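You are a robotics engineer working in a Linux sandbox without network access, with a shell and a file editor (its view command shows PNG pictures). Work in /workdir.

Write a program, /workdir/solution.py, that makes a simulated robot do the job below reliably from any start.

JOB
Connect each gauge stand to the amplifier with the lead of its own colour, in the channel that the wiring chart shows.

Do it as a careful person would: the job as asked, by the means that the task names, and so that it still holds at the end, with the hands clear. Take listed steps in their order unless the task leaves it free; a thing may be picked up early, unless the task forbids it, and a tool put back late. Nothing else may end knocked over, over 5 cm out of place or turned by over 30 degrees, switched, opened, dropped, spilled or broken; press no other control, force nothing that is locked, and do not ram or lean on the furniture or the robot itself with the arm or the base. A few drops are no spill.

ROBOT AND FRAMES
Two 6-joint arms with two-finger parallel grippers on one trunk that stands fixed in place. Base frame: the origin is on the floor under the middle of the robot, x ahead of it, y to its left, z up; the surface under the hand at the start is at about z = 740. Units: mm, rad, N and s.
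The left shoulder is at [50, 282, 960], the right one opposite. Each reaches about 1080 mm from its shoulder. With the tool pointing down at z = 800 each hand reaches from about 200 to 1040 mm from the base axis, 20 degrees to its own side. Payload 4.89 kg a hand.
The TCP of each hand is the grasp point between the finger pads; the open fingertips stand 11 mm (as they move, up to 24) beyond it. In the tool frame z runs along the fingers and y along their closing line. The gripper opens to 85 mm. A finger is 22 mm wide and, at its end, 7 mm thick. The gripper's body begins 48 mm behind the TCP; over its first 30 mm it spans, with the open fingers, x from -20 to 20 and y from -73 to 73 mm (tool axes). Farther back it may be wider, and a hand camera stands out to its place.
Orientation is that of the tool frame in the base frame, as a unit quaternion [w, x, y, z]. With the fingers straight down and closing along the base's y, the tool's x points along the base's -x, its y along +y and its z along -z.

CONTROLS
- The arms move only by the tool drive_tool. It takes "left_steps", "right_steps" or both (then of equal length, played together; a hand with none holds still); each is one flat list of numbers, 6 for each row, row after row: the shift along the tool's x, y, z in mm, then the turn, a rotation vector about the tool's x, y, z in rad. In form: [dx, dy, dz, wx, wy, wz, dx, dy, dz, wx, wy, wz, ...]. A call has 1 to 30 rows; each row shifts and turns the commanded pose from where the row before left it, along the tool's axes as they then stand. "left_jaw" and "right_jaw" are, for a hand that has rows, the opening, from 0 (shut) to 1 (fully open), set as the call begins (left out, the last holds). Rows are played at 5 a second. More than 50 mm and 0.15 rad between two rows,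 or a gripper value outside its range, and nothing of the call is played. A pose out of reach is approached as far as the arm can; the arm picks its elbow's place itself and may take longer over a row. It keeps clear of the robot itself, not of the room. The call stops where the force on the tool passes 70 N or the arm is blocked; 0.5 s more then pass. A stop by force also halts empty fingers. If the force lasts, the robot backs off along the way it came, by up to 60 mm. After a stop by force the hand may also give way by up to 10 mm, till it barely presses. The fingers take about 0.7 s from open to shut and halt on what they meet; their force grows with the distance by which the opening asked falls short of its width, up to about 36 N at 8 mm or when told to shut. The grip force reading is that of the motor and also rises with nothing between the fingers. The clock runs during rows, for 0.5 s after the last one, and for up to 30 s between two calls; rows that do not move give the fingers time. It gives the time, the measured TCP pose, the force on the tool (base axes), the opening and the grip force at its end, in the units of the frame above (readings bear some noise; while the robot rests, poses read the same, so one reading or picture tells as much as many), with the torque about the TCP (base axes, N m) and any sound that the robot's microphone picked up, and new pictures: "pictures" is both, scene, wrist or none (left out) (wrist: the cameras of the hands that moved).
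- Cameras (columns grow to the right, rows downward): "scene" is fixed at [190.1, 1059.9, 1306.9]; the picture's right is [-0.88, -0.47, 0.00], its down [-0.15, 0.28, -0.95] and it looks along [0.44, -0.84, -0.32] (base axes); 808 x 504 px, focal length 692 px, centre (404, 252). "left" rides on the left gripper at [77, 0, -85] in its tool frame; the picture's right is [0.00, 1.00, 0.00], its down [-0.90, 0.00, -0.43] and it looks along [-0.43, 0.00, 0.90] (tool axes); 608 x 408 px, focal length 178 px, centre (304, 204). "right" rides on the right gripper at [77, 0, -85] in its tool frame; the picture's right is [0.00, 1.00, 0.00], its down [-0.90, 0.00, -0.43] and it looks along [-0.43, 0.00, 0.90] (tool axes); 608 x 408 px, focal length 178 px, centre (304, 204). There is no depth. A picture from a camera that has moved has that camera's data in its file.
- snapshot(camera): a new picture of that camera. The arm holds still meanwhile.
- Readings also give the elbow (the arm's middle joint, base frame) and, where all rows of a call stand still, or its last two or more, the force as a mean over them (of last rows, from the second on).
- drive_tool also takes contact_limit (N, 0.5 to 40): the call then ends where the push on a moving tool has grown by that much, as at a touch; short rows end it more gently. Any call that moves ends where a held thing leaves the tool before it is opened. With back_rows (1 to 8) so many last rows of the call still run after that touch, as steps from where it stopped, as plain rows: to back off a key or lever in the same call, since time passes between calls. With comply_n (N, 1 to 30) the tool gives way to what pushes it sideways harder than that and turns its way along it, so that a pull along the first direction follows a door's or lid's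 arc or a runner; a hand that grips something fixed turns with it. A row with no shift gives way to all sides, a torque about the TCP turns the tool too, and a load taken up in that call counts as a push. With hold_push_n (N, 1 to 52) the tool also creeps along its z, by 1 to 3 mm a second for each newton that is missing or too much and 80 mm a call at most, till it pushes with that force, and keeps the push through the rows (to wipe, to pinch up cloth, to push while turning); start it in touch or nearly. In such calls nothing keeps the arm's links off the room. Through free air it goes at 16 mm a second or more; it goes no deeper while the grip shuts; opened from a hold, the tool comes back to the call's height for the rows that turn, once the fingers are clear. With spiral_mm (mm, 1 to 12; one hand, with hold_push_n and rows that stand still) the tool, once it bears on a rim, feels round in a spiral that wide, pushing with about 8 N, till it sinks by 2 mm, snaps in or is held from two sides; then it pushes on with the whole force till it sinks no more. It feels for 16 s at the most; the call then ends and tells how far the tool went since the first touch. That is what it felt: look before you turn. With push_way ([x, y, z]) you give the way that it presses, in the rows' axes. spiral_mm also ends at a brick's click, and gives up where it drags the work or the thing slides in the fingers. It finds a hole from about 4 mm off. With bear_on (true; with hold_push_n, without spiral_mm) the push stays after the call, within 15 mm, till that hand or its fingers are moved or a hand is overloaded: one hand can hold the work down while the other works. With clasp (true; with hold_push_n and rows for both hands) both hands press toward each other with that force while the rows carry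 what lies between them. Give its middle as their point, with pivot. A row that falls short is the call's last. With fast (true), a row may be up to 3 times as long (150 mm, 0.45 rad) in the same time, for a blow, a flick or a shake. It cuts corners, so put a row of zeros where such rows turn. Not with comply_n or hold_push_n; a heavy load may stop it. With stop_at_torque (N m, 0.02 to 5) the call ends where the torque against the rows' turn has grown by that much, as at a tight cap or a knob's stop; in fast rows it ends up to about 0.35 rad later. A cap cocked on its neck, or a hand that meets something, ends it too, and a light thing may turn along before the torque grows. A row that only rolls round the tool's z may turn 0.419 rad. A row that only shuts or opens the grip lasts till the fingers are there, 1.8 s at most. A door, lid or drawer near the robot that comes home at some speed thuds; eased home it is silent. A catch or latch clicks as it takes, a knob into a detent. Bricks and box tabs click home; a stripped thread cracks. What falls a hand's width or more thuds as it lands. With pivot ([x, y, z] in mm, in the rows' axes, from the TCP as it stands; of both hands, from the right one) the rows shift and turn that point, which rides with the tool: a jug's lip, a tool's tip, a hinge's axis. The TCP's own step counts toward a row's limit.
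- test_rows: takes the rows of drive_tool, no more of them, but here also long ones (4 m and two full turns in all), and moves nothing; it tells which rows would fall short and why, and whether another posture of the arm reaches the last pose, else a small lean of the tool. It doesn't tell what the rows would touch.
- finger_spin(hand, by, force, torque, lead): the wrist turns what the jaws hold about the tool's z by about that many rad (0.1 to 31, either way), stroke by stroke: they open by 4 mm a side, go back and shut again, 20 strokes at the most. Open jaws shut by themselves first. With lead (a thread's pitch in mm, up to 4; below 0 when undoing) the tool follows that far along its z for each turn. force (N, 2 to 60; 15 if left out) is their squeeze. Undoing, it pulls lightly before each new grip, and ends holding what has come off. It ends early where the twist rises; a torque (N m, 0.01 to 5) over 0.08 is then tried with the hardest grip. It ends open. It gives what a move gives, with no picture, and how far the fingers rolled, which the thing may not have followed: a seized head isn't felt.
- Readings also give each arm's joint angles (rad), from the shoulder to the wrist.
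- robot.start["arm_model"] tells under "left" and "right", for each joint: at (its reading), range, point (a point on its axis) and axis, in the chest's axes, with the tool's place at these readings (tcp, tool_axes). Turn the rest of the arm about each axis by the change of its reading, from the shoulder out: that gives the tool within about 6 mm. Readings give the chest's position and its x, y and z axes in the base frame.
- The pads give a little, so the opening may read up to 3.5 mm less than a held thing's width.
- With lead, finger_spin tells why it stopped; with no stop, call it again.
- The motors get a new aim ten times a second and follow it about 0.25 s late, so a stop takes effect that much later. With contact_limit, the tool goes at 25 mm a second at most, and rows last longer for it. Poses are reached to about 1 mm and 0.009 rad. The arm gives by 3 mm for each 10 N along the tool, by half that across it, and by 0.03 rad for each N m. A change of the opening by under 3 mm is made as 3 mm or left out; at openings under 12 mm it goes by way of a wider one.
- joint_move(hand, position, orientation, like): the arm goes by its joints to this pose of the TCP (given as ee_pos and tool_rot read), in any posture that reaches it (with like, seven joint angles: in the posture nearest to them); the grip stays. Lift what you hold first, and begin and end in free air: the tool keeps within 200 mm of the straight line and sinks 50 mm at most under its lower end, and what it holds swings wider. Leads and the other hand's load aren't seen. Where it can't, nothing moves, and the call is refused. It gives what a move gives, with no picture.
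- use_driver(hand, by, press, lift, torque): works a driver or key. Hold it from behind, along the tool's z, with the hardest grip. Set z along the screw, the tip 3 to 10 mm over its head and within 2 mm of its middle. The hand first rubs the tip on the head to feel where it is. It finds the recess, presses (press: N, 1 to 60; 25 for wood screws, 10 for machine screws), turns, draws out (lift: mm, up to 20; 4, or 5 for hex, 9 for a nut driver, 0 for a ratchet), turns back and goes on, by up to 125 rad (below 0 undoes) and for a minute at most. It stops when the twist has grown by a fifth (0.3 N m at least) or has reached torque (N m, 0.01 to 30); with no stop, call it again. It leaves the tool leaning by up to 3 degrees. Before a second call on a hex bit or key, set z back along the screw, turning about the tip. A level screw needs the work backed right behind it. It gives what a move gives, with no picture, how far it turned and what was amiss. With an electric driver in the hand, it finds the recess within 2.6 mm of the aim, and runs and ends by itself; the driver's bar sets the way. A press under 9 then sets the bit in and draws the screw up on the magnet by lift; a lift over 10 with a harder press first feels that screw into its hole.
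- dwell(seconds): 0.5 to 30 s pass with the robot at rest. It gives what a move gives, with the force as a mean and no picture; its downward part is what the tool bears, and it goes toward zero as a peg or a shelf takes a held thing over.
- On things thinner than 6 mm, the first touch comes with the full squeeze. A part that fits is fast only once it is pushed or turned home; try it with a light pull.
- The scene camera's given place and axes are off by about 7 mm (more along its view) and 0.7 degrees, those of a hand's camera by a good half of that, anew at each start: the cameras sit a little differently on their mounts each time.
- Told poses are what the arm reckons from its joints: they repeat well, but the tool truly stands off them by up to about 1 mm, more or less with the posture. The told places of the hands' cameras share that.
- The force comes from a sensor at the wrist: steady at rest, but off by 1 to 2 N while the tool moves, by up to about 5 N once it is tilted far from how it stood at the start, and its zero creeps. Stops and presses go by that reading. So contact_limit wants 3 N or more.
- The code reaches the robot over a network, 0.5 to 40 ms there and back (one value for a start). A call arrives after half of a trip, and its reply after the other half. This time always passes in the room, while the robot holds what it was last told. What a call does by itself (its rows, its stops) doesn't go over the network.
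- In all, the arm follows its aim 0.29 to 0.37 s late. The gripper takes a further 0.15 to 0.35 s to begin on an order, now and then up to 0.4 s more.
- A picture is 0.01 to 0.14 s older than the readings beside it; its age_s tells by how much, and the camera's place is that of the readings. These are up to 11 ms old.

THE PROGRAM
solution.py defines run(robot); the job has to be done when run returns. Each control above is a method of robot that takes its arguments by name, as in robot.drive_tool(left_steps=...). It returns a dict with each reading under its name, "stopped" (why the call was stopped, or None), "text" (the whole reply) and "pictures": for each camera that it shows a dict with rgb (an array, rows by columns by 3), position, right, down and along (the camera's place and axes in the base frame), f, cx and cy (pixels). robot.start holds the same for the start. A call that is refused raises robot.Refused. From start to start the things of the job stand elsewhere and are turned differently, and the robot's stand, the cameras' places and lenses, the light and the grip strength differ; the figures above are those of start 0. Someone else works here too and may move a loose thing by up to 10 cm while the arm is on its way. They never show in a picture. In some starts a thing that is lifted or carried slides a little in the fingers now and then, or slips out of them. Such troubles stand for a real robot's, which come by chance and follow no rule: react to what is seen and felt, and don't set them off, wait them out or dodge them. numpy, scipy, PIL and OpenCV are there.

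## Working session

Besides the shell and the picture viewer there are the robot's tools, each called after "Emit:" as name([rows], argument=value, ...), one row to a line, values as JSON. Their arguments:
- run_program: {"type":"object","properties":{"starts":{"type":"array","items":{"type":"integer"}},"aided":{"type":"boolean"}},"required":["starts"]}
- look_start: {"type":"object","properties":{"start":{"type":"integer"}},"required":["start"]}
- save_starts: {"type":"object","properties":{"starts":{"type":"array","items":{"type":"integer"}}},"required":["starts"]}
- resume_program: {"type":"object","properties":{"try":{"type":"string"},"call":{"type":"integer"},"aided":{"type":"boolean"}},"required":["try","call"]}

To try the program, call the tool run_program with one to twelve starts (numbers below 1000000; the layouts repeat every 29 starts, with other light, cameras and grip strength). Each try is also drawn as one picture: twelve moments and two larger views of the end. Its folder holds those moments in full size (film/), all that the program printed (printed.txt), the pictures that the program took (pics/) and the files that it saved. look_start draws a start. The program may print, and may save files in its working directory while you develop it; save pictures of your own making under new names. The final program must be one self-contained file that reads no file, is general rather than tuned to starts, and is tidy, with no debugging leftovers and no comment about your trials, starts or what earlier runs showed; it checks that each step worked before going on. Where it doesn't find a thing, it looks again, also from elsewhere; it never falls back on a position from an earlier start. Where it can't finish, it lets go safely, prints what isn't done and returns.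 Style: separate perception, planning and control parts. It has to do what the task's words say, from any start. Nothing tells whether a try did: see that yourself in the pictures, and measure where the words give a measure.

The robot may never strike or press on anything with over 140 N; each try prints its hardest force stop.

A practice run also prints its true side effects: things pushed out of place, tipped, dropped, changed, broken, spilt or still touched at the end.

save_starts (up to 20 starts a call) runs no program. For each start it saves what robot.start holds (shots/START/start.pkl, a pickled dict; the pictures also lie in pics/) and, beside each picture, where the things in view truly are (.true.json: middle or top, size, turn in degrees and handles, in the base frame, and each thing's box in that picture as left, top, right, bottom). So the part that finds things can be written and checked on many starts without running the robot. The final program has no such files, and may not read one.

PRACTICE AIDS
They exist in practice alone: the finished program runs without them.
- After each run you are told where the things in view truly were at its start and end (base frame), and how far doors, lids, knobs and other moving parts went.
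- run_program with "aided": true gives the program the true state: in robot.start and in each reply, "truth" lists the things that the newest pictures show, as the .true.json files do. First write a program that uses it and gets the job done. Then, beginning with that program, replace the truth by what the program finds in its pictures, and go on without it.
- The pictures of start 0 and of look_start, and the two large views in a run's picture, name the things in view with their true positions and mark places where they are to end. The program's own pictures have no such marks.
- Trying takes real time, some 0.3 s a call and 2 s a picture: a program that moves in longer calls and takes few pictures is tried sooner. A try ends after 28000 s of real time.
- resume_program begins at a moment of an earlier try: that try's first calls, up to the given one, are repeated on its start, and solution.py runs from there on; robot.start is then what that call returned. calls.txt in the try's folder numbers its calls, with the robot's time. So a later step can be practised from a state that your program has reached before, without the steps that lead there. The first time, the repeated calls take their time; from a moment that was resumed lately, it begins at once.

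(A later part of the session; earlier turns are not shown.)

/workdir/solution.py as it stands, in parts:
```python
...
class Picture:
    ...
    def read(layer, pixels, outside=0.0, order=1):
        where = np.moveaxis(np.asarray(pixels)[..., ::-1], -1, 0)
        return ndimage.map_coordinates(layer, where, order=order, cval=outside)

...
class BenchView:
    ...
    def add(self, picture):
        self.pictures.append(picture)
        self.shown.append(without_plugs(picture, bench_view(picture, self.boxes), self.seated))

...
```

```bash
cd /workdir; cat > /tmp/unused.py <<'E'
import ast,re,collections
src=open('/workdir/solution.py').read()
t=ast.parse(src)
names=collections.Counter(re.findall(r'[A-Za-z_]\w*',src))
for n in ast.walk(t):
    if isinstance(n,(ast.FunctionDef,ast.ClassDef)) and names[n.name]<2: print('def',n.name)
    if isinstance(n,ast.Name) and isinstance(n.ctx,ast.Store) and names[n.id]<2: print('var',n.id,n.lineno)
for f in ast.walk(t):
    if isinstance(f,ast.FunctionDef):
        st={};ld=set()
        for n in ast.walk(f):
            if isinstance(n,ast.Name):
                (ld.add(n.id) if isinstance(n.ctx,ast.Load) else st.setdefault(n.id,n.lineno))
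        for a in f.args.args: 
            if a.arg!='self': st.setdefault(a.arg,f.lineno)
        for k,v in st.items():
            if k not in ld and k!='_': print('unused',f.name,k,v)
E
python /tmp/unused.py; grep -n "print(" solution.py; sed -n 1640,2142p solution.py
```

```text
1055:    def footprint(self, plug):
1234:                    and self.scene.bench.cords_over(grip.footprint(plug)).sum() <= cord_limit):
2117:                print(f"Trying again: {trouble}.")
2128:            print("Not done: no lead is connected.")
2131:            print(f"Not done: the {self.scene.wanted[name, index]} lead is not in {place}.")
2133:            print("All four stands are connected.")
2141:        print(f"Stopped: {trouble}.")

# ----------------------------------------------------------------------------
# The job
# ----------------------------------------------------------------------------

# Views are given for the left hand, and mirrored for the right one.
# First looks: TCP x, y, z, yaw and tilt (degrees).
FIRST_VIEWS = ((640, 200, 990, 0, 40), (600, 330, 1000, 10, 35), (600, 130, 1020, -10, 30))
# Socket looks: the spot looked at (left of the amplifier), yaw, distance, elevation, tilt.
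SOCKET_VIEWS = ((260, 0, 230, 25, 48), (290, 35, 300, 45, 25), (130, -10, 300, 60, 5), (80, -50, 270, 30, 42))
# Chart and bench looks: TCP ahead of the front faces, left of the amplifier, z, yaw, tilt.
CHART_VIEWS = ((-40, 140, 1060, -15, 78), (60, 130, 1090, -25, 82), (-100, 170, 1050, -20, 75))
BENCH_VIEWS = ((-60, 200, 985, 0, -10), (-30, 110, 1000, 0, -18), (-50, 380, 970, 0, 0))
PARKING = (500, 450, 1000, 0, 0)

CARRY_LIMIT = 9.0
PUSH_LIMIT = 48.0
BRACE_FORCE = 32.0
LABEL_HEIGHT = 17.0
MOUTH_DEPTH = 6.5       # from here on a pin is past the socket's rim
SEATED_DEPTH = 13.0     # from here on a socket holds its plug
POKE_RISES = (0.4, 2.2, -1.5, 4.0, 5.8, 0.8)    # a held pin's height is less sure than its side
MOST_MOVES = 45
MOST_TROUBLES = 8       # in a row


def mirrored(hand, x, y, z, yaw, tilt, origin=(0.0, 0.0)):
    side = SIDES[hand]
    return Pose(np.array([origin[0] + x, origin[1] + side * y, z]), tool_axes(rad(side * yaw), rad(tilt)))


def viewpoint(target, yaw, distance, elevation, tilt):
    """The hand's pose that has its camera at this distance and bearing from a target."""
    axes = tool_axes(yaw, tilt)
    eye = target - distance * (math.cos(elevation) * heading(yaw) - math.sin(elevation) * UP)
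    return Pose(eye - axes @ CAMERA_PLACE, axes)


def holding(held, plug, lean):
    """The hand's pose that puts a held plug (tool frame), pin ahead, at a level plug's place."""
    axes = tool_axes(plug.yaw, math.atan2(held.axis[2], -held.axis[0]))
    return Pose(plug.along(PIN_TIP) - axes @ held.along(PIN_TIP), axes).rolled(plug, lean)


def showing(held, plug, lean):
    """Like holding, but lowered till the camera sees the barrel's front against a stand's white label."""
    pose = holding(held, plug, 0)
    eye, front = pose.to_base(CAMERA_PLACE), plug.along(BARREL_HALF) + BARREL_RADIUS * UP
    behind = front + (front - eye) * (HOME_DEPTH + LINE_UP_GAP) / ((front - eye) @ plug.axis)
    return pose.moved(-np.clip(behind[2] - BENCH - LABEL_HEIGHT, 4, 18) * UP).rolled(plug, lean)


class Job:
    """Looks, chooses a move, makes it and checks it, till every socket has its plug."""

    def __init__(self, robot):
        self.arms, self.scene = Arms(robot), Scene()
        start = robot.start
        self.planner = Planner(self.scene, {
            hand: Reach(start["arm_model"][hand], start["chest position"], start["chest axes"]) for hand in SIDES})
        self.surveyed = False
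        self.presses = []
        self.carrier = None     # the hand that holds a plug

    # Looking

    def go(self, goals, opening=FULL_OPENING, plug=None, within=6.0):
        """Bring empty hands to poses, round whatever is known to be in the way."""
        routes = {hand: [goal] for hand, goal in goals.items()}
        if self.scene.boxes:
            obstacles = Obstacles(self.scene, plug)
            routes = {hand: obstacles.route(self.arms.aims[hand], goal, round(opening)) for hand, goal in goals.items()}
        self.arms.travel(routes, within, opening=opening)

    def park(self, *hands):
        self.go({hand: mirrored(hand, *PARKING) for hand in hands}, within=np.inf)

    def look_from(self, pose_of):
        self.go({hand: pose_of(hand) for hand in SIDES}, within=np.inf)
        return [self.arms.look(hand) for hand in SIDES]

    @property
    def origin(self):
        """The foremost front face's x and the amplifier's y."""
        return min(box.x for box in self.scene.boxes.values()), self.scene.boxes[AMPLIFIER].y

    def survey(self):
        """Find the stands and the amplifier, and settle the cameras' mounts on their sockets."""
        names, boxes, pictures, old = [AMPLIFIER, *HUES], {}, [], self.scene.boxes
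        for view in FIRST_VIEWS:
            pictures += self.look_from(lambda hand: mirrored(hand, *view))
            boxes.update(find_boxes(pictures[-2:], [name for name in names if name not in boxes]))
            if len(boxes) == len(names):
                break
        else:
            raise Trouble("not found: " + ", ".join(name for name in names if name not in boxes))
        self.scene.boxes = boxes
        x, y = self.origin
        for left, yaw, distance, elevation, tilt in SOCKET_VIEWS:
            pictures += self.look_from(lambda hand: viewpoint(
                np.array([x, y + SIDES[hand] * left, BENCH + SOCKET_HEIGHT]),
                rad(SIDES[hand] * yaw), distance, rad(elevation), rad(tilt)))
        calibrate(pictures, boxes, self.arms.mounts, self.scene.filled)
        for colour in HUES:
            boxes[colour].yaw = stand_yaw(pictures, boxes[colour])
        for name, box in old.items():
            if all((name, index) in self.scene.filled for index in range(len(box.offsets))):
                moved = math.hypot(box.x - boxes[name].x, box.y - boxes[name].y) > 6
                boxes[name] = replace(boxes[name], rough=True) if moved else box
        self.surveyed = True

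    def read_wiring(self):
        readings = []
        for view in CHART_VIEWS:
            readings += filter(None, map(read_chart, self.look_from(lambda hand: mirrored(hand, *view, self.origin))))
            wiring = wiring_from(readings)
            if wiring:
                for colour, channel in wiring.items():
                    self.scene.wanted[colour, 0] = self.scene.wanted[AMPLIFIER, channel] = colour
                return
        raise Trouble("the wiring chart could not be read")

    def look_over_bench(self, view):
        """Add a view to what is known of the bench; gives whether every plug is accounted for."""
        scene, last = self.scene, view == BENCH_VIEWS[-1]
        for picture in self.look_from(lambda hand: mirrored(hand, *view, self.origin)):
            scene.bench.add(picture)
        gaps = {socket: scene.bench.standing_out(scene.entering(socket, HOME_DEPTH))
                for socket in scene.filled if not scene.boxes[socket[0]].rough}
        # A plug that has snapped home does not leave without a sound.
        sure = set() if self.arms.popped else scene.home
        amiss = {socket for socket, gap in gaps.items() if gap is not None
                 and (12 < gap < np.inf if socket in sure else gap > 5)}
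        if last:
            scene.home -= amiss
            scene.filled -= {socket for socket in amiss if gaps[socket] == np.inf}
        scene.loose = [plug for colour in HUES for plug in
                       scene.bench.plugs(colour, len(scene.free_sockets(colour)), 0.52 if last else 0.62)]
        scene.bench.mark_cords(scene.loose)
        return last or (not amiss & scene.home and len(scene.loose) + len(scene.filled) == len(scene.wanted))

    def look_closely(self, hand, plugs):
        """Find lying plugs again in a picture from just above them."""
        scene, found = self.scene, []
        picture = self.arms.look(hand)
        scene.bench.add(picture)
        for old in plugs:
            pattern = plug_pattern(picture, old.colour, scene.bench.shown[-1])
            plug = fit_lying_plug(picture, old.colour, pattern, old.centre, 6)
            if plug.score < 0.55 or np.linalg.norm(plug.centre - old.centre) > 18:
                raise Trouble(f"the {old.colour} plug is not where it was")
            scene.loose = [plug if other is old else other for other in scene.loose]
            found.append(plug)
        scene.bench.mark_cords(scene.loose)
        return found

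    # Drawing a lead aside

    def draw_aside(self, sweep):
        """Set shut fingers down in a folded lead's loop and draw it along the bench, out of the others' way."""
        arms, hand, colour = self.arms, sweep.hand, sweep.plug.colour
        self.park(other_hand(hand))
        self.go({hand: sweep.poses[0].moved(HOVER * UP - 30 * sweep.plug.axis)})
        self.look_closely(hand, self.scene.plugs(colour))
        self.planner.at_work, pair = hand, self.scene.pair(colour)
        sweep = pair and self.planner.sweep(pair)
        if sweep is None or sweep.hand != hand:
            raise Trouble(f"no way aside for the {colour} lead")
        start, *rest = sweep.poses
        self.go({hand: start.moved(HOVER * UP)}, opening=0)
        arms.travel({hand: [start.moved(15 * UP)]}, step=15)
        arms.tare(hand)
        arms.follow({hand: [start]}, step=3, contact_limit=5)
        if arms.pose(hand).position[2] > start.position[2] + 1.5:
            raise Trouble("something lies under the fingers")
        ahead = subdivide(sweep.poses, 30, 1)
        for rise in (0, 0.7, 1.4):
            path = [pose.moved(rise * UP) for pose in ahead]
            if not arms.follow({hand: path}, contact_limit=CARRY_LIMIT, pause=False):
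                break
            if np.linalg.norm(arms.force(hand)[:2]) > 5:
                raise Trouble(f"the {colour} lead caught on something")
            ahead = ahead[np.argmin([pose.gap(arms.pose(hand))[0] for pose in ahead]):]
        back = rest[-1].toward(rest[-2], 11 / rest[-1].gap(rest[-2])[0])
        arms.travel({hand: [back, back.moved(HOVER * UP)]}, step=15)

    # Handling a plug

    def approach(self, move):
        """Hover over the plug and look closely; gives the move as it stands after that look."""
        for _ in range(3):
            self.park(other_hand(move.hand))
            self.go({move.hand: move.grip.pose(move.plug).moved(HOVER * UP)}, move.grip.opening, move.plug)
            plug, = self.look_closely(move.hand, [move.plug])
            again = self.planner.replan(move, plug)
            if again is None:
                raise Trouble(f"no room to take the {plug.colour} plug")
            distance, angle = again.grip.pose(plug).gap(move.grip.pose(move.plug))
            same, move = again.hand == move.hand and distance < 25 and angle < 0.7, again
            if same:
                return move
        raise Trouble("no grip was settled on")

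    def pick(self, move):
        """Take the plug; gives it in the tool frame."""
        arms, hand, grip = self.arms, move.hand, move.grip
        pose = grip.pose(move.plug)
        self.go({hand: pose.moved(HOVER * UP)}, grip.opening, move.plug)
        if not arms.feel_along(hand, [pose.moved(19 * UP)], limit=6, step=6):
            arms.follow({hand: [pose]}, step=3, contact_limit=5)
        if arms.pose(hand).position[2] > pose.position[2] + 2:
            raise Trouble("something lies under the fingers")
        self.carrier = hand
        arms.set_opening(hand, 0)
        if not -3.5 < arms.opening(hand) - grip.thickness < (1.5 if move.spot is None or not grip.turn else 10):
            raise Trouble(f"the fingers shut to {arms.opening(hand):.1f} mm, not on the plug alone")
        held = grip.held(move.plug).in_tool(arms.pose(hand))
        held.centre[1] = held.axis[1] = 0
        held.axis /= np.linalg.norm(held.axis)
        return (see_held(arms.look(hand), held, lying=True) if move.spot is None else None) or held

    def carry(self, move, poses):
        caught = self.arms.feel_along(move.hand, poses, CARRY_LIMIT, step=30)
        if self.arms.opening(move.hand) < move.grip.thickness / 2:
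            raise Trouble(f"the {move.plug.colour} plug slipped out")
        if caught:
            raise Trouble(f"the {move.plug.colour} lead caught on something")

    def carry_to(self, move, held, goal):
        """Lift the plug over the other leads, carry it across and come down on a pose."""
        start = self.arms.aims[move.hand]
        height = BENCH + 20 + (CARRY_HEIGHT if start.gap(goal)[0] > 120 else HOVER)
        start, above = (pose.moved(max(0, height - pose.position[2]) * UP) for pose in (start, goal))
        across = Obstacles(self.scene, move.plug).route(start, above, round(move.grip.thickness), held)
        self.carry(move, [start, *across, goal])

    def lay_down(self, move, held, spot):
        arms, pose = self.arms, move.grip.shut().pose(spot)
        if move.way:
            self.carry(move, [arms.aims[move.hand].moved(CARRY_HEIGHT * UP), *move.way])
        else:
            self.carry_to(move, held, pose.moved(12 * UP))
        arms.follow({move.hand: [pose]}, step=3, contact_limit=4)
        self.release(move.hand)

    def release(self, hand):
        self.arms.set_opening(hand, max(RELEASE_OPENING, self.arms.opening(hand)))
        self.carrier = None
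        self.arms.follow({hand: [self.arms.aims[hand].raised(HOVER)]}, step=15)

    def line_up(self, move, held):
        """Hold the pin before the socket, and see where both are; gives the plug in the tool frame."""
        scene = self.scene
        box, index = scene.boxes[move.socket[0]], move.socket[1]
        pose = showing(held, scene.entering(move.socket, -LINE_UP_GAP), move.lean)
        self.carry_to(move, held, pose)
        picture = self.arms.look(move.hand)
        seen = see_held(picture, held, lying=False)
        if seen is None:
            self.carry(move, [pose.moved(-70 * heading(box.yaw))])
            seen = see_held(self.arms.look(move.hand), held, lying=False)
            self.carry(move, [pose])
        if seen is None or np.linalg.norm(seen.centre - held.centre) > 7:
            raise Trouble(f"the {held.colour} plug has slid in the fingers")
        offset = socket_offset(picture, box, index)
        if offset is None:
            self.surveyed = False
            raise Trouble(f"no socket where that of the {box.name} box should be")
        box.x, box.y, _ = box.place([0, offset[0], 0])
        pose = holding(seen, scene.entering(move.socket, SEATED_DEPTH + 6), move.lean)
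        if (Obstacles(replace(scene, loose=[])).room(hand_balls(pose, RELEASE_OPENING)) < 0
                or not self.planner.reach[move.hand].covers(pose)):
            raise Trouble(f"the {held.colour} plug sits askew in the fingers")
        return seen

    def depth(self, hand, held, socket):
        """How far the pin's tip is inside the box."""
        return self.scene.boxes[socket[0]].local(self.arms.pose(hand).to_base(held.along(PIN_TIP)))[0]

    def poke(self, move, held, rise):
        """Touch lightly at the socket, so much above its middle; gives whether the pin went in."""
        arms, hand, entry = self.arms, move.hand, self.scene.entering(move.socket, -7)
        if self.depth(hand, held, move.socket) > -4:
            arms.shift(hand, -7 * entry.axis, step=3)
        arms.travel({hand: [holding(held, entry, move.lean).moved(rise * UP)]}, step=8)
        arms.centre(hand, held.along(PIN_TIP), entry.along(PIN_TIP) + rise * UP)
        arms.tare(hand)
        arms.shift(hand, 17 * entry.axis, step=1, contact_limit=6)
        return self.depth(hand, held, move.socket) > MOUTH_DEPTH

    def find_mouth(self, move, held):
        """Poke for the hole at several heights; failing that, feel round for it."""
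        if any(self.poke(move, held, rise) for rise in POKE_RISES):
            return
        self.arms.feel_round(move.hand, self.scene.entering(move.socket, 0).axis)
        if self.depth(move.hand, held, move.socket) < MOUTH_DEPTH:
            raise Trouble(f"the {held.colour} pin did not find its socket")

    def push(self, hand, held, socket, limit, deepest):
        """Push a plug on till it snaps, the force passes a limit or it is at the deepest; then ease off.

        The hand gives way to the side as it goes, since a side load jams the pin. Gives the last force.
        """
        arms, way = self.arms, self.scene.entering(socket, 0).axis
        for _ in range(30):
            force, depth = -arms.force(hand) @ way, self.depth(hand, held, socket)
            aside = arms.force(hand) + force * way
            straight = np.linalg.norm(aside) < 2 + force / 20
            if arms.snapped or depth > deepest or force > limit + 8 * (not straight):
                break
            ahead = np.clip(min(0.7 * (HOME_DEPTH - depth), (limit - force) / ARM_STIFFNESS + 1), 1.5, 3.5)
            arms.shift(hand, ahead * (1 if straight else 0.2) * way + 0.8 * aside / ARM_STIFFNESS, step=2.5)
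        arms.shift(hand, arms.force(hand) / ARM_STIFFNESS)
        return force

    def insert(self, move, held):
        """Push the plug in as far as it goes without shifting the box."""
        arms, hand, (name, index) = self.arms, move.hand, move.socket
        box, arms.snapped = self.scene.boxes[name], False
        self.find_mouth(move, held)
        start = box.local(arms.pose(hand).position)
        self.push(hand, held, move.socket, 18 - abs(box.offsets[index]) / 15, HOME_DEPTH + min(2, 3 - move.grip.along))
        if arms.snapped:
            return
        if np.linalg.norm((box.local(arms.pose(hand).position) - start)[1:]) > 6:
            raise Trouble(f"the {held.colour} plug swings in the fingers instead of going in")
        if self.depth(hand, held, move.socket) < SEATED_DEPTH:
            raise Trouble(f"the {held.colour} pin jams in its socket")

    def hold_down(self, hand, pose):
        self.go({hand: pose.moved(BRACE_RISE * UP)}, opening=0)
        self.arms.travel({hand: [pose.moved(10 * UP)]}, step=15)
        if self.arms.follow({hand: [pose.moved(-8 * UP)]}, step=3, contact_limit=6):
            self.arms.bear_down(hand, BRACE_FORCE)

    def press_home(self, socket, hand=None):
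        """Push a plug that is in its socket home from behind, where the fingers cannot slip on it."""
        arms, scene = self.arms, self.scene
        press = self.planner.press(socket, hand)
        if press is None:
            raise Trouble(f"no hand reaches the {scene.wanted[socket]} plug")
        hand, idle = press.hand, other_hand(press.hand)
        plug = scene.entering(socket, SEATED_DEPTH - 6)
        pose = astride(plug, press.tilt, press.lean)
        self.park(*(SIDES if press.brace else [idle]))
        if press.brace:
            self.hold_down(idle, press.brace)
        self.go({hand: pose.raised(HOVER)}, RELEASE_OPENING)
        arms.follow({hand: [pose.raised(20), pose]}, step=10, contact_limit=CARRY_LIMIT)
        arms.centre(hand, np.zeros(3), pose.position)
        arms.snapped, held = False, plug.in_tool(pose)
        arms.set_opening(hand, ASTRIDE_OPENING)
        arms.tare(hand)
        met = self.push(hand, held, socket, 5, HOME_DEPTH + 12) > 3
        if met and not arms.snapped:
            arms.set_opening(hand, 0)
            self.push(hand, held, socket, PUSH_LIMIT, max(HOME_DEPTH + 5, self.depth(hand, held, socket) + 11))
        if arms.snapped:
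            scene.home.add(socket)
        elif not met:
            scene.filled.discard(socket)
        else:
            box = scene.boxes[socket[0]]
            deep, left, _ = box.local(arms.pose(hand).to_base(held.along(PIN_TIP)))
            box.x, box.y, _ = box.place([max(0, deep - HOME_DEPTH), left - box.offsets[socket[1]], 0])
        self.release(hand)
        if press.brace:
            arms.travel({idle: [press.brace.moved(BRACE_RISE * UP)]}, step=15)
            self.park(hand)
            self.park(idle)
        if not arms.snapped:
            self.surveyed = False
            raise Trouble(f"the {plug.colour} plug did not snap home")

    def make(self, move):
        """Take the move's plug to its spot, or into its socket and home."""
        held = self.pick(move)
        try:
            back = self.planner.way_out(move)
            if back:
                self.carry(move, [self.arms.aims[move.hand].moved(UP - back * move.plug.axis)])
            if move.spot is not None:
                self.lay_down(move, held, move.spot)
                self.planner.relayed = None if move.way else move
                return
            held = self.line_up(move, held)
            self.insert(move, held)
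        except Trouble:
            with contextlib.suppress(Trouble):
                self.put_aside(move, held)
            raise
        self.release(move.hand)
        self.scene.filled.add(move.socket)
        self.scene.loose = [plug for plug in self.scene.loose if plug is not move.plug]
        if self.arms.snapped:
            self.scene.home.add(move.socket)
        else:
            self.press_home(move.socket, move.hand)

    def put_aside(self, move, held):
        """After a failure, lay a plug that is still held back on the bench."""
        arms, hand = self.arms, move.hand
        if arms.opening(hand) < move.grip.thickness / 2:
            return
        if move.spot is None and self.depth(hand, held, move.socket) > -15:
            arms.shift(hand, -30 * held.in_base(arms.pose(hand)).axis, step=5)
        spot = self.planner.spot_for(move, held.in_base(arms.pose(hand)))
        self.lay_down(replace(move, way=None), held, spot or move.plug)

    def free_hands(self):
        """Set down what is held and raise the hands, feeling for a cord that they may have hooked."""
        arms = self.arms
        for hand in SIDES:
            if hand == self.carrier and arms.opening(hand) > 2:
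                arms.shift(hand, (BENCH + 28 - arms.aims[hand].position[2]) * UP, step=20, contact_limit=5)
            if hand == self.carrier or arms.pose(hand).position[2] < BENCH + 75:
                self.release(hand)
            for opening in (None, 0, 50):
                rise = BENCH + 215 - arms.aims[hand].position[2]
                if rise < 5 or not arms.shift(hand, rise * UP, opening=opening, contact_limit=CARRY_LIMIT):
                    break
                arms.shift(hand, -30 * UP, contact_limit=CARRY_LIMIT)
            else:
                raise Trouble(f"the {hand} hand is caught in a cord")

    # The whole

    def missing(self):
        return [socket for socket in self.scene.wanted if socket not in self.scene.home]

    def step(self):
        """Look, and do the next thing; gives True once the look shows that nothing is left to do."""
        scene, planner, earlier = self.scene, self.planner, self.scene.bench
        if not self.surveyed:
            self.survey()
            earlier = None
        if not scene.wanted:
            self.read_wiring()
        scene.bench = BenchView(scene.boxes, scene.seated())
        for view in BENCH_VIEWS:
            complete = self.look_over_bench(view)
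            for box in scene.boxes.values():
                if earlier is not None and scene.bench.change_at(box, earlier) > 0.1:
                    self.surveyed = False
                    raise Trouble(f"the {box.name} box has moved")
            if not complete:
                continue
            if not self.missing():
                return True
            for socket in scene.filled - scene.home:
                if self.presses.count(socket) < 2:
                    self.presses.append(socket)
                    return self.press_home(socket)
            move = planner.next_clearing()
            if move is not None:
                planner.cleared.append(move.plug.colour)
            if isinstance(move, Sweep):
                return self.draw_aside(move)
            move = move or planner.next_move(3) or planner.next_move(25)
            if move is not None:
                try:
                    move = self.approach(move)
                    return self.make(move)
                except Trouble:
                    planner.failures.append(move)
                    raise
        raise Trouble("no plug that can be taken was found")

    def work(self):
        """Go on step by step; after a failed one, free the hands and look anew."""
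        troubles = 0
        for _ in range(MOST_MOVES):
            try:
                if self.step():
                    break
                troubles = 0
            except Exception as trouble:    # also a refused call, or a picture that makes no sense
                print(f"Trying again: {trouble}.")
                troubles += 1
                self.free_hands()
                if troubles == MOST_TROUBLES // 2:
                    self.surveyed = False
            if troubles >= MOST_TROUBLES:
                break
        self.park(*SIDES)

    def report(self):
        if not self.scene.wanted:
            print("Not done: no lead is connected.")
        for name, index in self.missing():
            place = f"channel {index + 1}" if name == AMPLIFIER else f"the {name} stand"
            print(f"Not done: the {self.scene.wanted[name, index]} lead is not in {place}.")
        if self.scene.wanted and not self.missing():
            print("All four stands are connected.")


def run(robot):
    job = Job(robot)
    try:
        job.work()
    except (Trouble, robot.Refused) as trouble:
        print(f"Stopped: {trouble}.")
    job.report()
```

Emit:
run_program(starts=[400,401,402,403,404,405,406,407,408,409,410,411])

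```text
start 400: the program ran to its end; ended at 754 s after 380 calls; force stops 0; side effects: none; picture: runs/027_start400/film.png
truly, at the start (base frame, mm): red lead middle [702.0, -167.0, 743.0]; red plug middle [673.0, -14.0, 747.0], turned 9.0 degrees; red plug middle [715.0, -12.0, 747.0], turned 9.0 degrees; blue lead middle [786.0, 269.0, 743.0]; blue plug middle [749.0, 119.0, 747.0], turned -8.0 degrees; blue plug middle [790.0, 112.0, 747.0], turned 169.0 degrees; yellow lead middle [718.0, 370.0, 743.0]; yellow plug middle [685.0, 218.0, 747.0], turned 169.0 degrees; yellow plug middle [727.0, 214.0, 747.0], turned -1.0 degrees; green lead middle [772.0, -146.0, 743.0]; green plug middle [751.0, 8.0, 747.0], turned 6.0 degrees; green plug middle [793.0, 8.0, 747.0], turned 177.0 degrees; gauge stand middle [873.0, 410.0, 834.0], turned -81.0 degrees; gauge stand middle [886.0, 268.0, 834.0], turned -98.0 degrees
truly, at the end (base frame, mm): red lead middle [699.0, 251.0, 763.0]; red plug middle [816.0, 120.0, 785.0], turned 41.0 degrees; red plug middle [810.0, 400.0, 785.0], turned 101.0 degrees; blue lead middle [705.0, 152.0, 762.0]; blue plug middle [823.0, 276.0, 785.0], turned 89.0 degrees; blue plug middle [819.0, 20.0, 785.0], turned -89.0 degrees; yellow lead middle [690.0, 56.0, 761.0]; yellow plug middle [814.0, 170.0, 785.0], turned 124.0 degrees; yellow plug middle [816.0, -67.0, 785.0], turned -148.0 degrees; green lead middle [746.0, -68.0, 759.0]; green plug middle [817.0, 70.0, 785.0], turned 24.0 degrees; green plug middle [926.0, -178.0, 785.0], turned 62.0 degrees; gauge stand middle [873.0, 410.0, 834.0], turned -81.0 degrees
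All four stands are connected.

start 401: the program ran to its end; ended at 758 s after 371 calls; force stops 0; side effects: none; picture: runs/027_start401/film.png
truly, at the start (base frame, mm): red lead middle [645.0, -268.0, 743.0]; red plug middle [618.0, -114.0, 747.0], turned 8.0 degrees; red plug middle [660.0, -113.0, 747.0], turned 9.0 degrees; blue lead middle [727.0, 253.0, 743.0]; blue plug middle [700.0, 100.0, 747.0], turned 3.0 degrees; blue plug middle [741.0, 98.0, 747.0], turned 176.0 degrees; yellow lead middle [643.0, 311.0, 743.0]; yellow plug middle [608.0, 159.0, 747.0], turned 168.0 degrees; yellow plug middle [650.0, 155.0, 747.0], turned -1.0 degrees; green lead middle [714.0, -161.0, 743.0]; green plug middle [694.0, -6.0, 747.0], turned 6.0 degrees; green plug middle [737.0, -7.0, 747.0], turned 177.0 degrees; gauge stand middle [886.0, 299.0, 834.0], turned -92.0 degrees; gauge stand middle [844.0, -317.0, 834.0], turned -95.0 degrees; gauge stand middle [870.0, -203.0, 834.0], turned -102.0 degrees; gauge stand middle [898.0, 189.0, 834.0], turned -81.0 degrees
truly, at the end (base frame, mm): red lead middle [687.0, 161.0, 764.0]; red plug middle [768.0, 12.0, 785.0], turned 89.0 degrees; red plug middle [822.0, 301.0, 785.0], turned 88.0 degrees; blue lead middle [674.0, 50.0, 761.0]; blue plug middle [778.0, -87.0, 785.0], turned -88.0 degrees; blue plug middle [835.0, 179.0, 785.0], turned -93.0 degrees; yellow lead middle [664.0, -71.0, 764.0]; yellow plug middle [762.0, 62.0, 785.0], turned 122.0 degrees; yellow plug middle [808.0, -190.0, 785.0], turned -171.0 degrees; green lead middle [641.0, -175.0, 759.0]; green plug middle [772.0, -38.0, 785.0], turned -83.0 degrees; green plug middle [780.0, -311.0, 785.0], turned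 -93.0 degrees; gauge stand middle [844.0, -317.0, 834.0], turned -95.0 degrees
All four stands are connected.

start 402: the program ran to its end; ended at 826 s after 388 calls; force stops 0; side effects: none; picture: runs/027_start402/film.png
truly, at the start (base frame, mm): red lead middle [706.0, -181.0, 743.0]; red plug middle [657.0, -34.0, 747.0], turned 16.0 degrees; red plug middle [698.0, -26.0, 747.0], turned 17.0 degrees; blue lead middle [794.0, 331.0, 743.0]; blue plug middle [774.0, 182.0, 747.0], turned -7.0 degrees; blue plug middle [815.0, 175.0, 747.0], turned 169.0 degrees; yellow lead middle [679.0, 296.0, 743.0]; yellow plug middle [680.0, 141.0, 747.0], turned -179.0 degrees; yellow plug middle [721.0, 147.0, 747.0], turned 12.0 degrees; green lead middle [791.0, -117.0, 743.0]; green plug middle [755.0, 28.0, 747.0], turned 22.0 degrees; green plug middle [795.0, 41.0, 747.0], turned -164.0 degrees; gauge stand middle [882.0, 280.0, 834.0], turned -77.0 degrees; gauge stand middle [875.0, -201.0, 834.0], turned -111.0 degrees
truly, at the end (base frame, mm): red lead middle [722.0, 251.0, 764.0]; red plug middle [836.0, 123.0, 785.0], turned -85.0 degrees; red plug middle [846.0, 389.0, 785.0], turned 103.0 degrees; blue lead middle [693.0, 119.0, 759.0]; blue plug middle [836.0, 23.0, 785.0], turned 94.0 degrees; blue plug middle [820.0, 266.0, 785.0], turned 105.0 degrees; yellow lead middle [718.0, 44.0, 766.0]; yellow plug middle [835.0, 173.0, 785.0], turned 112.0 degrees; yellow plug middle [840.0, -78.0, 785.0], turned 107.0 degrees; green lead middle [705.0, -40.0, 775.0]; green plug middle [836.0, 73.0, 785.0], turned -92.0 degrees; green plug middle [815.0, -178.0, 785.0], turned 68.0 degrees
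Trying again: the blue plug slipped out.
All four stands are connected.

start 403: the program ran to its end; ended at 813 s after 375 calls; force stops 0; side effects: none; picture: runs/027_start403/film.png
truly, at the start (base frame, mm): red lead middle [673.0, -268.0, 743.0]; red plug middle [622.0, -121.0, 747.0], turned -169.0 degrees; red plug middle [663.0, -112.0, 747.0], turned -169.0 degrees; blue lead middle [701.0, 197.0, 743.0]; blue plug middle [696.0, 41.0, 747.0], turned 12.0 degrees; blue plug middle [737.0, 45.0, 747.0], turned -176.0 degrees; yellow lead middle [623.0, 149.0, 743.0]; yellow plug middle [595.0, -4.0, 747.0], turned 171.0 degrees; yellow plug middle [637.0, -6.0, 747.0], turned 1.0 degrees; green lead middle [726.0, -382.0, 751.0]; green plug middle [710.0, -266.0, 747.0], turned -165.0 degrees; green plug middle [750.0, -253.0, 747.0], turned -164.0 degrees; gauge stand middle [853.0, -412.0, 834.0], turned -96.0 degrees; gauge stand middle [844.0, -285.0, 834.0], turned -88.0 degrees; gauge amplifier middle [870.0, -102.0, 776.0], turned -88.0 degrees
truly, at the end (base frame, mm): red lead middle [695.0, 54.0, 765.0]; red plug middle [806.0, -78.0, 785.0], turned -55.0 degrees; red plug middle [813.0, 204.0, 785.0], turned 101.0 degrees; blue lead middle [674.0, -36.0, 758.0]; blue plug middle [808.0, -178.0, 785.0], turned -127.0 degrees; blue plug middle [798.0, 94.0, 785.0], turned -114.0 degrees; yellow lead middle [675.0, -153.0, 762.0]; yellow plug middle [805.0, -29.0, 785.0], turned -171.0 degrees; yellow plug middle [779.0, -287.0, 785.0], turned 95.0 degrees; green lead middle [696.0, -232.0, 769.0]; green plug middle [808.0, -129.0, 785.0], turned -86.0 degrees; green plug middle [790.0, -405.0, 785.0], turned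 81.0 degrees; gauge stand middle [853.0, -412.0, 834.0], turned -96.0 degrees; gauge stand middle [844.0, -285.0, 834.0], turned -88.0 degrees
All four stands are connected.

start 404: the program ran to its end; ended at 885 s after 461 calls; force stops 0; side effects: none; picture: runs/027_start404/film.png
truly, at the start (base frame, mm): red lead middle [649.0, -274.0, 743.0]; red plug middle [629.0, -119.0, 747.0], turned 5.0 degrees; red plug middle [671.0, -120.0, 747.0], turned 6.0 degrees; blue lead middle [736.0, 249.0, 743.0]; blue plug middle [701.0, 97.0, 747.0], turned 1.0 degrees; blue plug middle [743.0, 93.0, 747.0], turned 173.0 degrees; yellow lead middle [653.0, 247.0, 743.0]; yellow plug middle [617.0, 96.0, 747.0], turned 168.0 degrees; yellow plug middle [659.0, 91.0, 747.0], turned -2.0 degrees; green lead middle [738.0, -211.0, 743.0]; green plug middle [721.0, -59.0, 747.0], turned 8.0 degrees; green plug middle [763.0, -55.0, 747.0], turned -176.0 degrees; gauge stand middle [829.0, -195.0, 834.0], turned -97.0 degrees; gauge stand middle [879.0, -316.0, 834.0], turned -102.0 degrees; gauge stand middle [840.0, 187.0, 834.0], turned -91.0 degrees
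truly, at the end (base frame, mm): red lead middle [664.0, 165.0, 764.0]; red plug middle [783.0, 36.0, 785.0], turned -81.0 degrees; red plug middle [781.0, 311.0, 785.0], turned 106.0 degrees; blue lead middle [644.0, 61.0, 758.0]; blue plug middle [785.0, -64.0, 785.0], turned 107.0 degrees; blue plug middle [777.0, 188.0, 785.0], turned -92.0 degrees; yellow lead middle [659.0, -42.0, 763.0]; yellow plug middle [784.0, 86.0, 785.0], turned 115.0 degrees; yellow plug middle [765.0, -187.0, 785.0], turned 84.0 degrees; green lead middle [672.0, -150.0, 759.0]; green plug middle [784.0, -14.0, 785.0], turned -86.0 degrees; green plug middle [817.0, -303.0, 785.0], turned 77.0 degrees; gauge stand middle [842.0, 326.0, 834.0], turned -76.0 degrees
All four stands are connected.

start 405: the program ran to its end; ended at 813 s after 418 calls; force stops 0; side effects: none; picture: runs/027_start405/film.png
truly, at the start (base frame, mm): red lead middle [634.0, -268.0, 743.0]; red plug middle [614.0, -114.0, 747.0], turned 5.0 degrees; red plug middle [656.0, -114.0, 747.0], turned 6.0 degrees; blue lead middle [725.0, 166.0, 743.0]; blue plug middle [707.0, 14.0, 747.0], turned -2.0 degrees; blue plug middle [750.0, 10.0, 747.0], turned 179.0 degrees; yellow lead middle [649.0, 145.0, 743.0]; yellow plug middle [622.0, -12.0, 747.0], turned 0.0 degrees; yellow plug middle [665.0, -5.0, 747.0], turned 2.0 degrees; green lead middle [710.0, -331.0, 743.0]; green plug middle [707.0, -176.0, 747.0], turned 0.0 degrees; green plug middle [749.0, -180.0, 747.0], turned 171.0 degrees; gauge stand middle [827.0, 123.0, 834.0], turned -99.0 degrees; gauge stand middle [852.0, 253.0, 834.0], turned -86.0 degrees; gauge stand middle [856.0, -239.0, 834.0], turned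 -116.0 degrees
truly, at the end (base frame, mm): red lead middle [668.0, 111.0, 765.0]; red plug middle [778.0, -22.0, 785.0], turned 44.0 degrees; red plug middle [788.0, 248.0, 785.0], turned 95.0 degrees; blue lead middle [634.0, 10.0, 758.0]; blue plug middle [774.0, -122.0, 785.0], turned -104.0 degrees; blue plug middle [764.0, 132.0, 785.0], turned -100.0 degrees; yellow lead middle [665.0, -83.0, 767.0]; yellow plug middle [780.0, 27.0, 785.0], turned 116.0 degrees; yellow plug middle [799.0, -211.0, 785.0], turned 65.0 degrees; green lead middle [651.0, -208.0, 768.0]; green plug middle [776.0, -73.0, 785.0], turned -93.0 degrees; green plug middle [788.0, -355.0, 785.0], turned 49.0 degrees; gauge stand middle [850.0, -372.0, 834.0], turned -105.0 degrees
All four stands are connected.

start 406: the program ran to its end; ended at 741 s after 345 calls; force stops 0; side effects: none; picture: runs/027_start406/film.png
truly, at the start (base frame, mm): red lead middle [670.0, -226.0, 743.0]; red plug middle [657.0, -70.0, 747.0], turned 3.0 degrees; red plug middle [699.0, -72.0, 747.0], turned 3.0 degrees; blue lead middle [808.0, 224.0, 743.0]; blue plug middle [760.0, 82.0, 747.0], turned -19.0 degrees; blue plug middle [798.0, 67.0, 747.0], turned 157.0 degrees; yellow lead middle [706.0, 235.0, 743.0]; yellow plug middle [660.0, 86.0, 747.0], turned 164.0 degrees; yellow plug middle [702.0, 80.0, 747.0], turned -5.0 degrees; green lead middle [751.0, -245.0, 743.0]; green plug middle [735.0, -90.0, 747.0], turned 5.0 degrees; green plug middle [777.0, -92.0, 747.0], turned 175.0 degrees; gauge stand middle [889.0, 234.0, 834.0], turned -94.0 degrees; gauge stand middle [907.0, 361.0, 834.0], turned -93.0 degrees
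truly, at the end (base frame, mm): red lead middle [740.0, 225.0, 761.0]; red plug middle [865.0, 82.0, 785.0], turned -75.0 degrees; red plug middle [843.0, 365.0, 785.0], turned 90.0 degrees; blue lead middle [765.0, 155.0, 761.0]; blue plug middle [843.0, -15.0, 785.0], turned -101.0 degrees; blue plug middle [825.0, 237.0, 785.0], turned -93.0 degrees; yellow lead middle [751.0, 25.0, 763.0]; yellow plug middle [875.0, 131.0, 785.0], turned -104.0 degrees; yellow plug middle [864.0, -121.0, 785.0], turned 78.0 degrees; green lead middle [750.0, -101.0, 760.0]; green plug middle [854.0, 33.0, 785.0], turned -101.0 degrees; green plug middle [899.0, -258.0, 785.0], turned -96.0 degrees
All four stands are connected.

start 407: the program ran to its end; ended at 875 s after 378 calls; force stops 0; side effects: none; picture: runs/027_start407/film.png
truly, at the start (base frame, mm): red lead middle [586.0, -271.0, 742.0]; red plug middle [605.0, -116.0, 747.0], turned -15.0 degrees; red plug middle [645.0, -127.0, 747.0], turned -15.0 degrees; blue lead middle [768.0, 269.0, 743.0]; blue plug middle [755.0, 114.0, 747.0], turned 9.0 degrees; blue plug middle [797.0, 116.0, 747.0], turned -179.0 degrees; yellow lead middle [579.0, 125.0, 736.0]; yellow plug middle [634.0, -20.0, 747.0], turned -148.0 degrees; yellow plug middle [670.0, 1.0, 747.0], turned -149.0 degrees; green lead middle [791.0, -370.0, 743.0]; green plug middle [742.0, -223.0, 747.0], turned 17.0 degrees; green plug middle [784.0, -215.0, 747.0], turned -172.0 degrees; gauge stand middle [913.0, -367.0, 834.0], turned -99.0 degrees; gauge stand middle [879.0, -230.0, 834.0], turned -104.0 degrees
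truly, at the end (base frame, mm): red lead middle [675.0, 126.0, 770.0]; red plug middle [772.0, -25.0, 785.0], turned -84.0 degrees; red plug middle [816.0, 266.0, 785.0], turned 91.0 degrees; blue lead middle [674.0, 20.0, 760.0]; blue plug middle [773.0, -125.0, 785.0], turned -93.0 degrees; blue plug middle [841.0, 138.0, 785.0], turned -87.0 degrees; yellow lead middle [673.0, -98.0, 764.0]; yellow plug middle [772.0, 25.0, 785.0], turned -140.0 degrees; yellow plug middle [817.0, -214.0, 785.0], turned 83.0 degrees; green lead middle [683.0, -225.0, 758.0]; green plug middle [772.0, -75.0, 785.0], turned -51.0 degrees; green plug middle [851.0, -357.0, 785.0], turned -34.0 degrees
All four stands are connected.

start 408: the program ran to its end; ended at 857 s after 407 calls; force stops 0; side effects: none; picture: runs/027_start408/film.png
truly, at the start (base frame, mm): red lead middle [632.0, -291.0, 743.0]; red plug middle [624.0, -135.0, 747.0], turned 1.0 degrees; red plug middle [666.0, -139.0, 747.0], turned 1.0 degrees; blue lead middle [775.0, 100.0, 743.0]; blue plug middle [706.0, -40.0, 747.0], turned -13.0 degrees; blue plug middle [745.0, -53.0, 747.0], turned 159.0 degrees; yellow lead middle [727.0, 211.0, 743.0]; yellow plug middle [633.0, 86.0, 747.0], turned 144.0 degrees; yellow plug middle [670.0, 66.0, 747.0], turned -25.0 degrees; green lead middle [730.0, -374.0, 743.0]; green plug middle [702.0, -220.0, 747.0], turned 9.0 degrees; green plug middle [744.0, -219.0, 747.0], turned 180.0 degrees; gauge stand middle [873.0, 77.0, 834.0], turned -80.0 degrees; gauge stand middle [896.0, 228.0, 834.0], turned -74.0 degrees; gauge stand middle [855.0, -406.0, 834.0], turned -79.0 degrees; gauge stand middle [879.0, -281.0, 834.0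], turned -82.0 degrees
truly, at the end (base frame, mm): red lead middle [694.0, 70.0, 764.0]; red plug middle [777.0, -72.0, 785.0], turned 80.0 degrees; red plug middle [835.0, 210.0, 785.0], turned -28.0 degrees; blue lead middle [654.0, -47.0, 758.0]; blue plug middle [775.0, -172.0, 785.0], turned 170.0 degrees; blue plug middle [811.0, 67.0, 785.0], turned -87.0 degrees; yellow lead middle [682.0, -165.0, 765.0]; yellow plug middle [778.0, -22.0, 785.0], turned 122.0 degrees; yellow plug middle [817.0, -289.0, 785.0], turned 106.0 degrees; green lead middle [665.0, -266.0, 760.0]; green plug middle [776.0, -122.0, 785.0], turned 66.0 degrees; green plug middle [792.0, -418.0, 785.0], turned 89.0 degrees; gauge stand middle [855.0, -406.0, 834.0], turned -79.0 degrees
Trying again: a hand has run into something.
All four stands are connected.

start 409: the program ran to its end; ended at 892 s after 423 calls; force stops 0; side effects: none; picture: runs/027_start409/film.png
truly, at the start (base frame, mm): red lead middle [636.0, -227.0, 740.0]; red plug middle [663.0, -74.0, 747.0], turned -19.0 degrees; red plug middle [703.0, -87.0, 747.0], turned -19.0 degrees; blue lead middle [785.0, 186.0, 743.0]; blue plug middle [774.0, 30.0, 747.0], turned 10.0 degrees; blue plug middle [815.0, 33.0, 747.0], turned -178.0 degrees; yellow lead middle [664.0, 246.0, 743.0]; yellow plug middle [667.0, 90.0, 747.0], turned -178.0 degrees; yellow plug middle [708.0, 97.0, 747.0], turned 13.0 degrees; green lead middle [799.0, -271.0, 743.0]; green plug middle [774.0, -121.0, 747.0], turned 12.0 degrees; green plug middle [816.0, -114.0, 747.0], turned -172.0 degrees; gauge stand middle [898.0, -227.0, 834.0], turned -99.0 degrees; gauge stand middle [887.0, -364.0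, 834.0], turned -124.0 degrees
truly, at the end (base frame, mm): red lead middle [748.0, 112.0, 765.0]; red plug middle [867.0, -13.0, 785.0], turned -53.0 degrees; red plug middle [864.0, 257.0, 785.0], turned -64.0 degrees; blue lead middle [717.0, -4.0, 761.0]; blue plug middle [859.0, -113.0, 785.0], turned 99.0 degrees; blue plug middle [856.0, 125.0, 785.0], turned -85.0 degrees; yellow lead middle [733.0, -73.0, 765.0]; yellow plug middle [870.0, 36.0, 785.0], turned 124.0 degrees; yellow plug middle [835.0, -216.0, 785.0], turned 83.0 degrees; green lead middle [724.0, -171.0, 771.0]; green plug middle [862.0, -63.0, 785.0], turned -96.0 degrees; green plug middle [834.0, -328.0, 785.0], turned -123.0 degrees
All four stands are connected.

start 410: the program ran to its end; ended at 890 s after 418 calls; force stops 0; side effects: none; picture: runs/027_start410/film.png
truly, at the start (base frame, mm): red lead middle [754.0, -279.0, 743.0]; red plug middle [727.0, -125.0, 747.0], turned 8.0 degrees; red plug middle [769.0, -124.0, 747.0], turned 8.0 degrees; blue lead middle [872.0, 240.0, 743.0]; blue plug middle [809.0, 101.0, 747.0], turned -21.0 degrees; blue plug middle [847.0, 84.0, 747.0], turned 156.0 degrees; yellow lead middle [755.0, 131.0, 743.0]; yellow plug middle [733.0, -23.0, 747.0], turned 173.0 degrees; yellow plug middle [775.0, -23.0, 747.0], turned 4.0 degrees; green lead middle [853.0, -366.0, 743.0]; green plug middle [822.0, -228.0, 747.0], turned 31.0 degrees; green plug middle [860.0, -210.0, 747.0], turned -157.0 degrees; gauge stand middle [928.0, -375.0, 834.0], turned -102.0 degrees; gauge stand middle [976.0, -247.0, 834.0], turned -95.0 degrees; gauge stand middle [945.0, 121.0, 834.0], turned -83.0 degrees; gauge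 stand middle [980.0, 264.0, 834.0], turned -88.0 degrees
truly, at the end (base frame, mm): red lead middle [781.0, 128.0, 762.0]; red plug middle [877.0, -22.0, 785.0], turned 46.0 degrees; red plug middle [916.0, 262.0, 785.0], turned 92.0 degrees; blue lead middle [740.0, -13.0, 757.0]; blue plug middle [877.0, -122.0, 785.0], turned -94.0 degrees; blue plug middle [882.0, 113.0, 785.0], turned -91.0 degrees; yellow lead middle [778.0, -110.0, 768.0]; yellow plug middle [878.0, 28.0, 785.0], turned 131.0 degrees; yellow plug middle [913.0, -241.0, 785.0], turned 87.0 degrees; green lead middle [747.0, -197.0, 760.0]; green plug middle [877.0, -72.0, 785.0], turned -89.0 degrees; green plug middle [866.0, -362.0, 785.0], turned -99.0 degrees
All four stands are connected.

start 411: the program ran to its end; ended at 946 s after 436 calls; force stops 0; side effects: none; picture: runs/027_start411/film.png
truly, at the start (base frame, mm): red lead middle [593.0, -121.0, 742.0]; red plug middle [610.0, 34.0, 747.0], turned -14.0 degrees; red plug middle [651.0, 23.0, 747.0], turned -14.0 degrees; blue lead middle [696.0, 368.0, 743.0]; blue plug middle [755.0, 223.0, 747.0], turned 35.0 degrees; blue plug middle [791.0, 244.0, 747.0], turned -152.0 degrees; yellow lead middle [666.0, 271.0, 743.0]; yellow plug middle [684.0, 117.0, 747.0], turned -173.0 degrees; yellow plug middle [725.0, 127.0, 747.0], turned 18.0 degrees; green lead middle [766.0, -266.0, 743.0]; green plug middle [734.0, -114.0, 747.0], turned 11.0 degrees; green plug middle [776.0, -111.0, 747.0], turned -179.0 degrees; gauge stand middle [883.0, -256.0, 834.0], turned -105.0 degrees; gauge stand middle [899.0, -118.0, 834.0], turned -94.0 degrees
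truly, at the end (base frame, mm): red lead middle [668.0, 208.0, 764.0]; red plug middle [772.0, 75.0, 785.0], turned -86.0 degrees; red plug middle [790.0, 357.0, 785.0], turned 101.0 degrees; blue lead middle [672.0, 115.0, 759.0]; blue plug middle [772.0, -25.0, 785.0], turned -93.0 degrees; blue plug middle [841.0, 220.0, 785.0], turned -97.0 degrees; yellow lead middle [683.0, -6.0, 765.0]; yellow plug middle [773.0, 125.0, 785.0], turned -101.0 degrees; yellow plug middle [835.0, -114.0, 785.0], turned 88.0 degrees; green lead middle [663.0, -107.0, 758.0]; green plug middle [773.0, 25.0, 785.0], turned -78.0 degrees; green plug middle [821.0, -239.0, 785.0], turned 52.0 degrees; gauge stand middle [851.0, 377.0, 834.0], turned -71.0 degrees
All four stands are connected.
```

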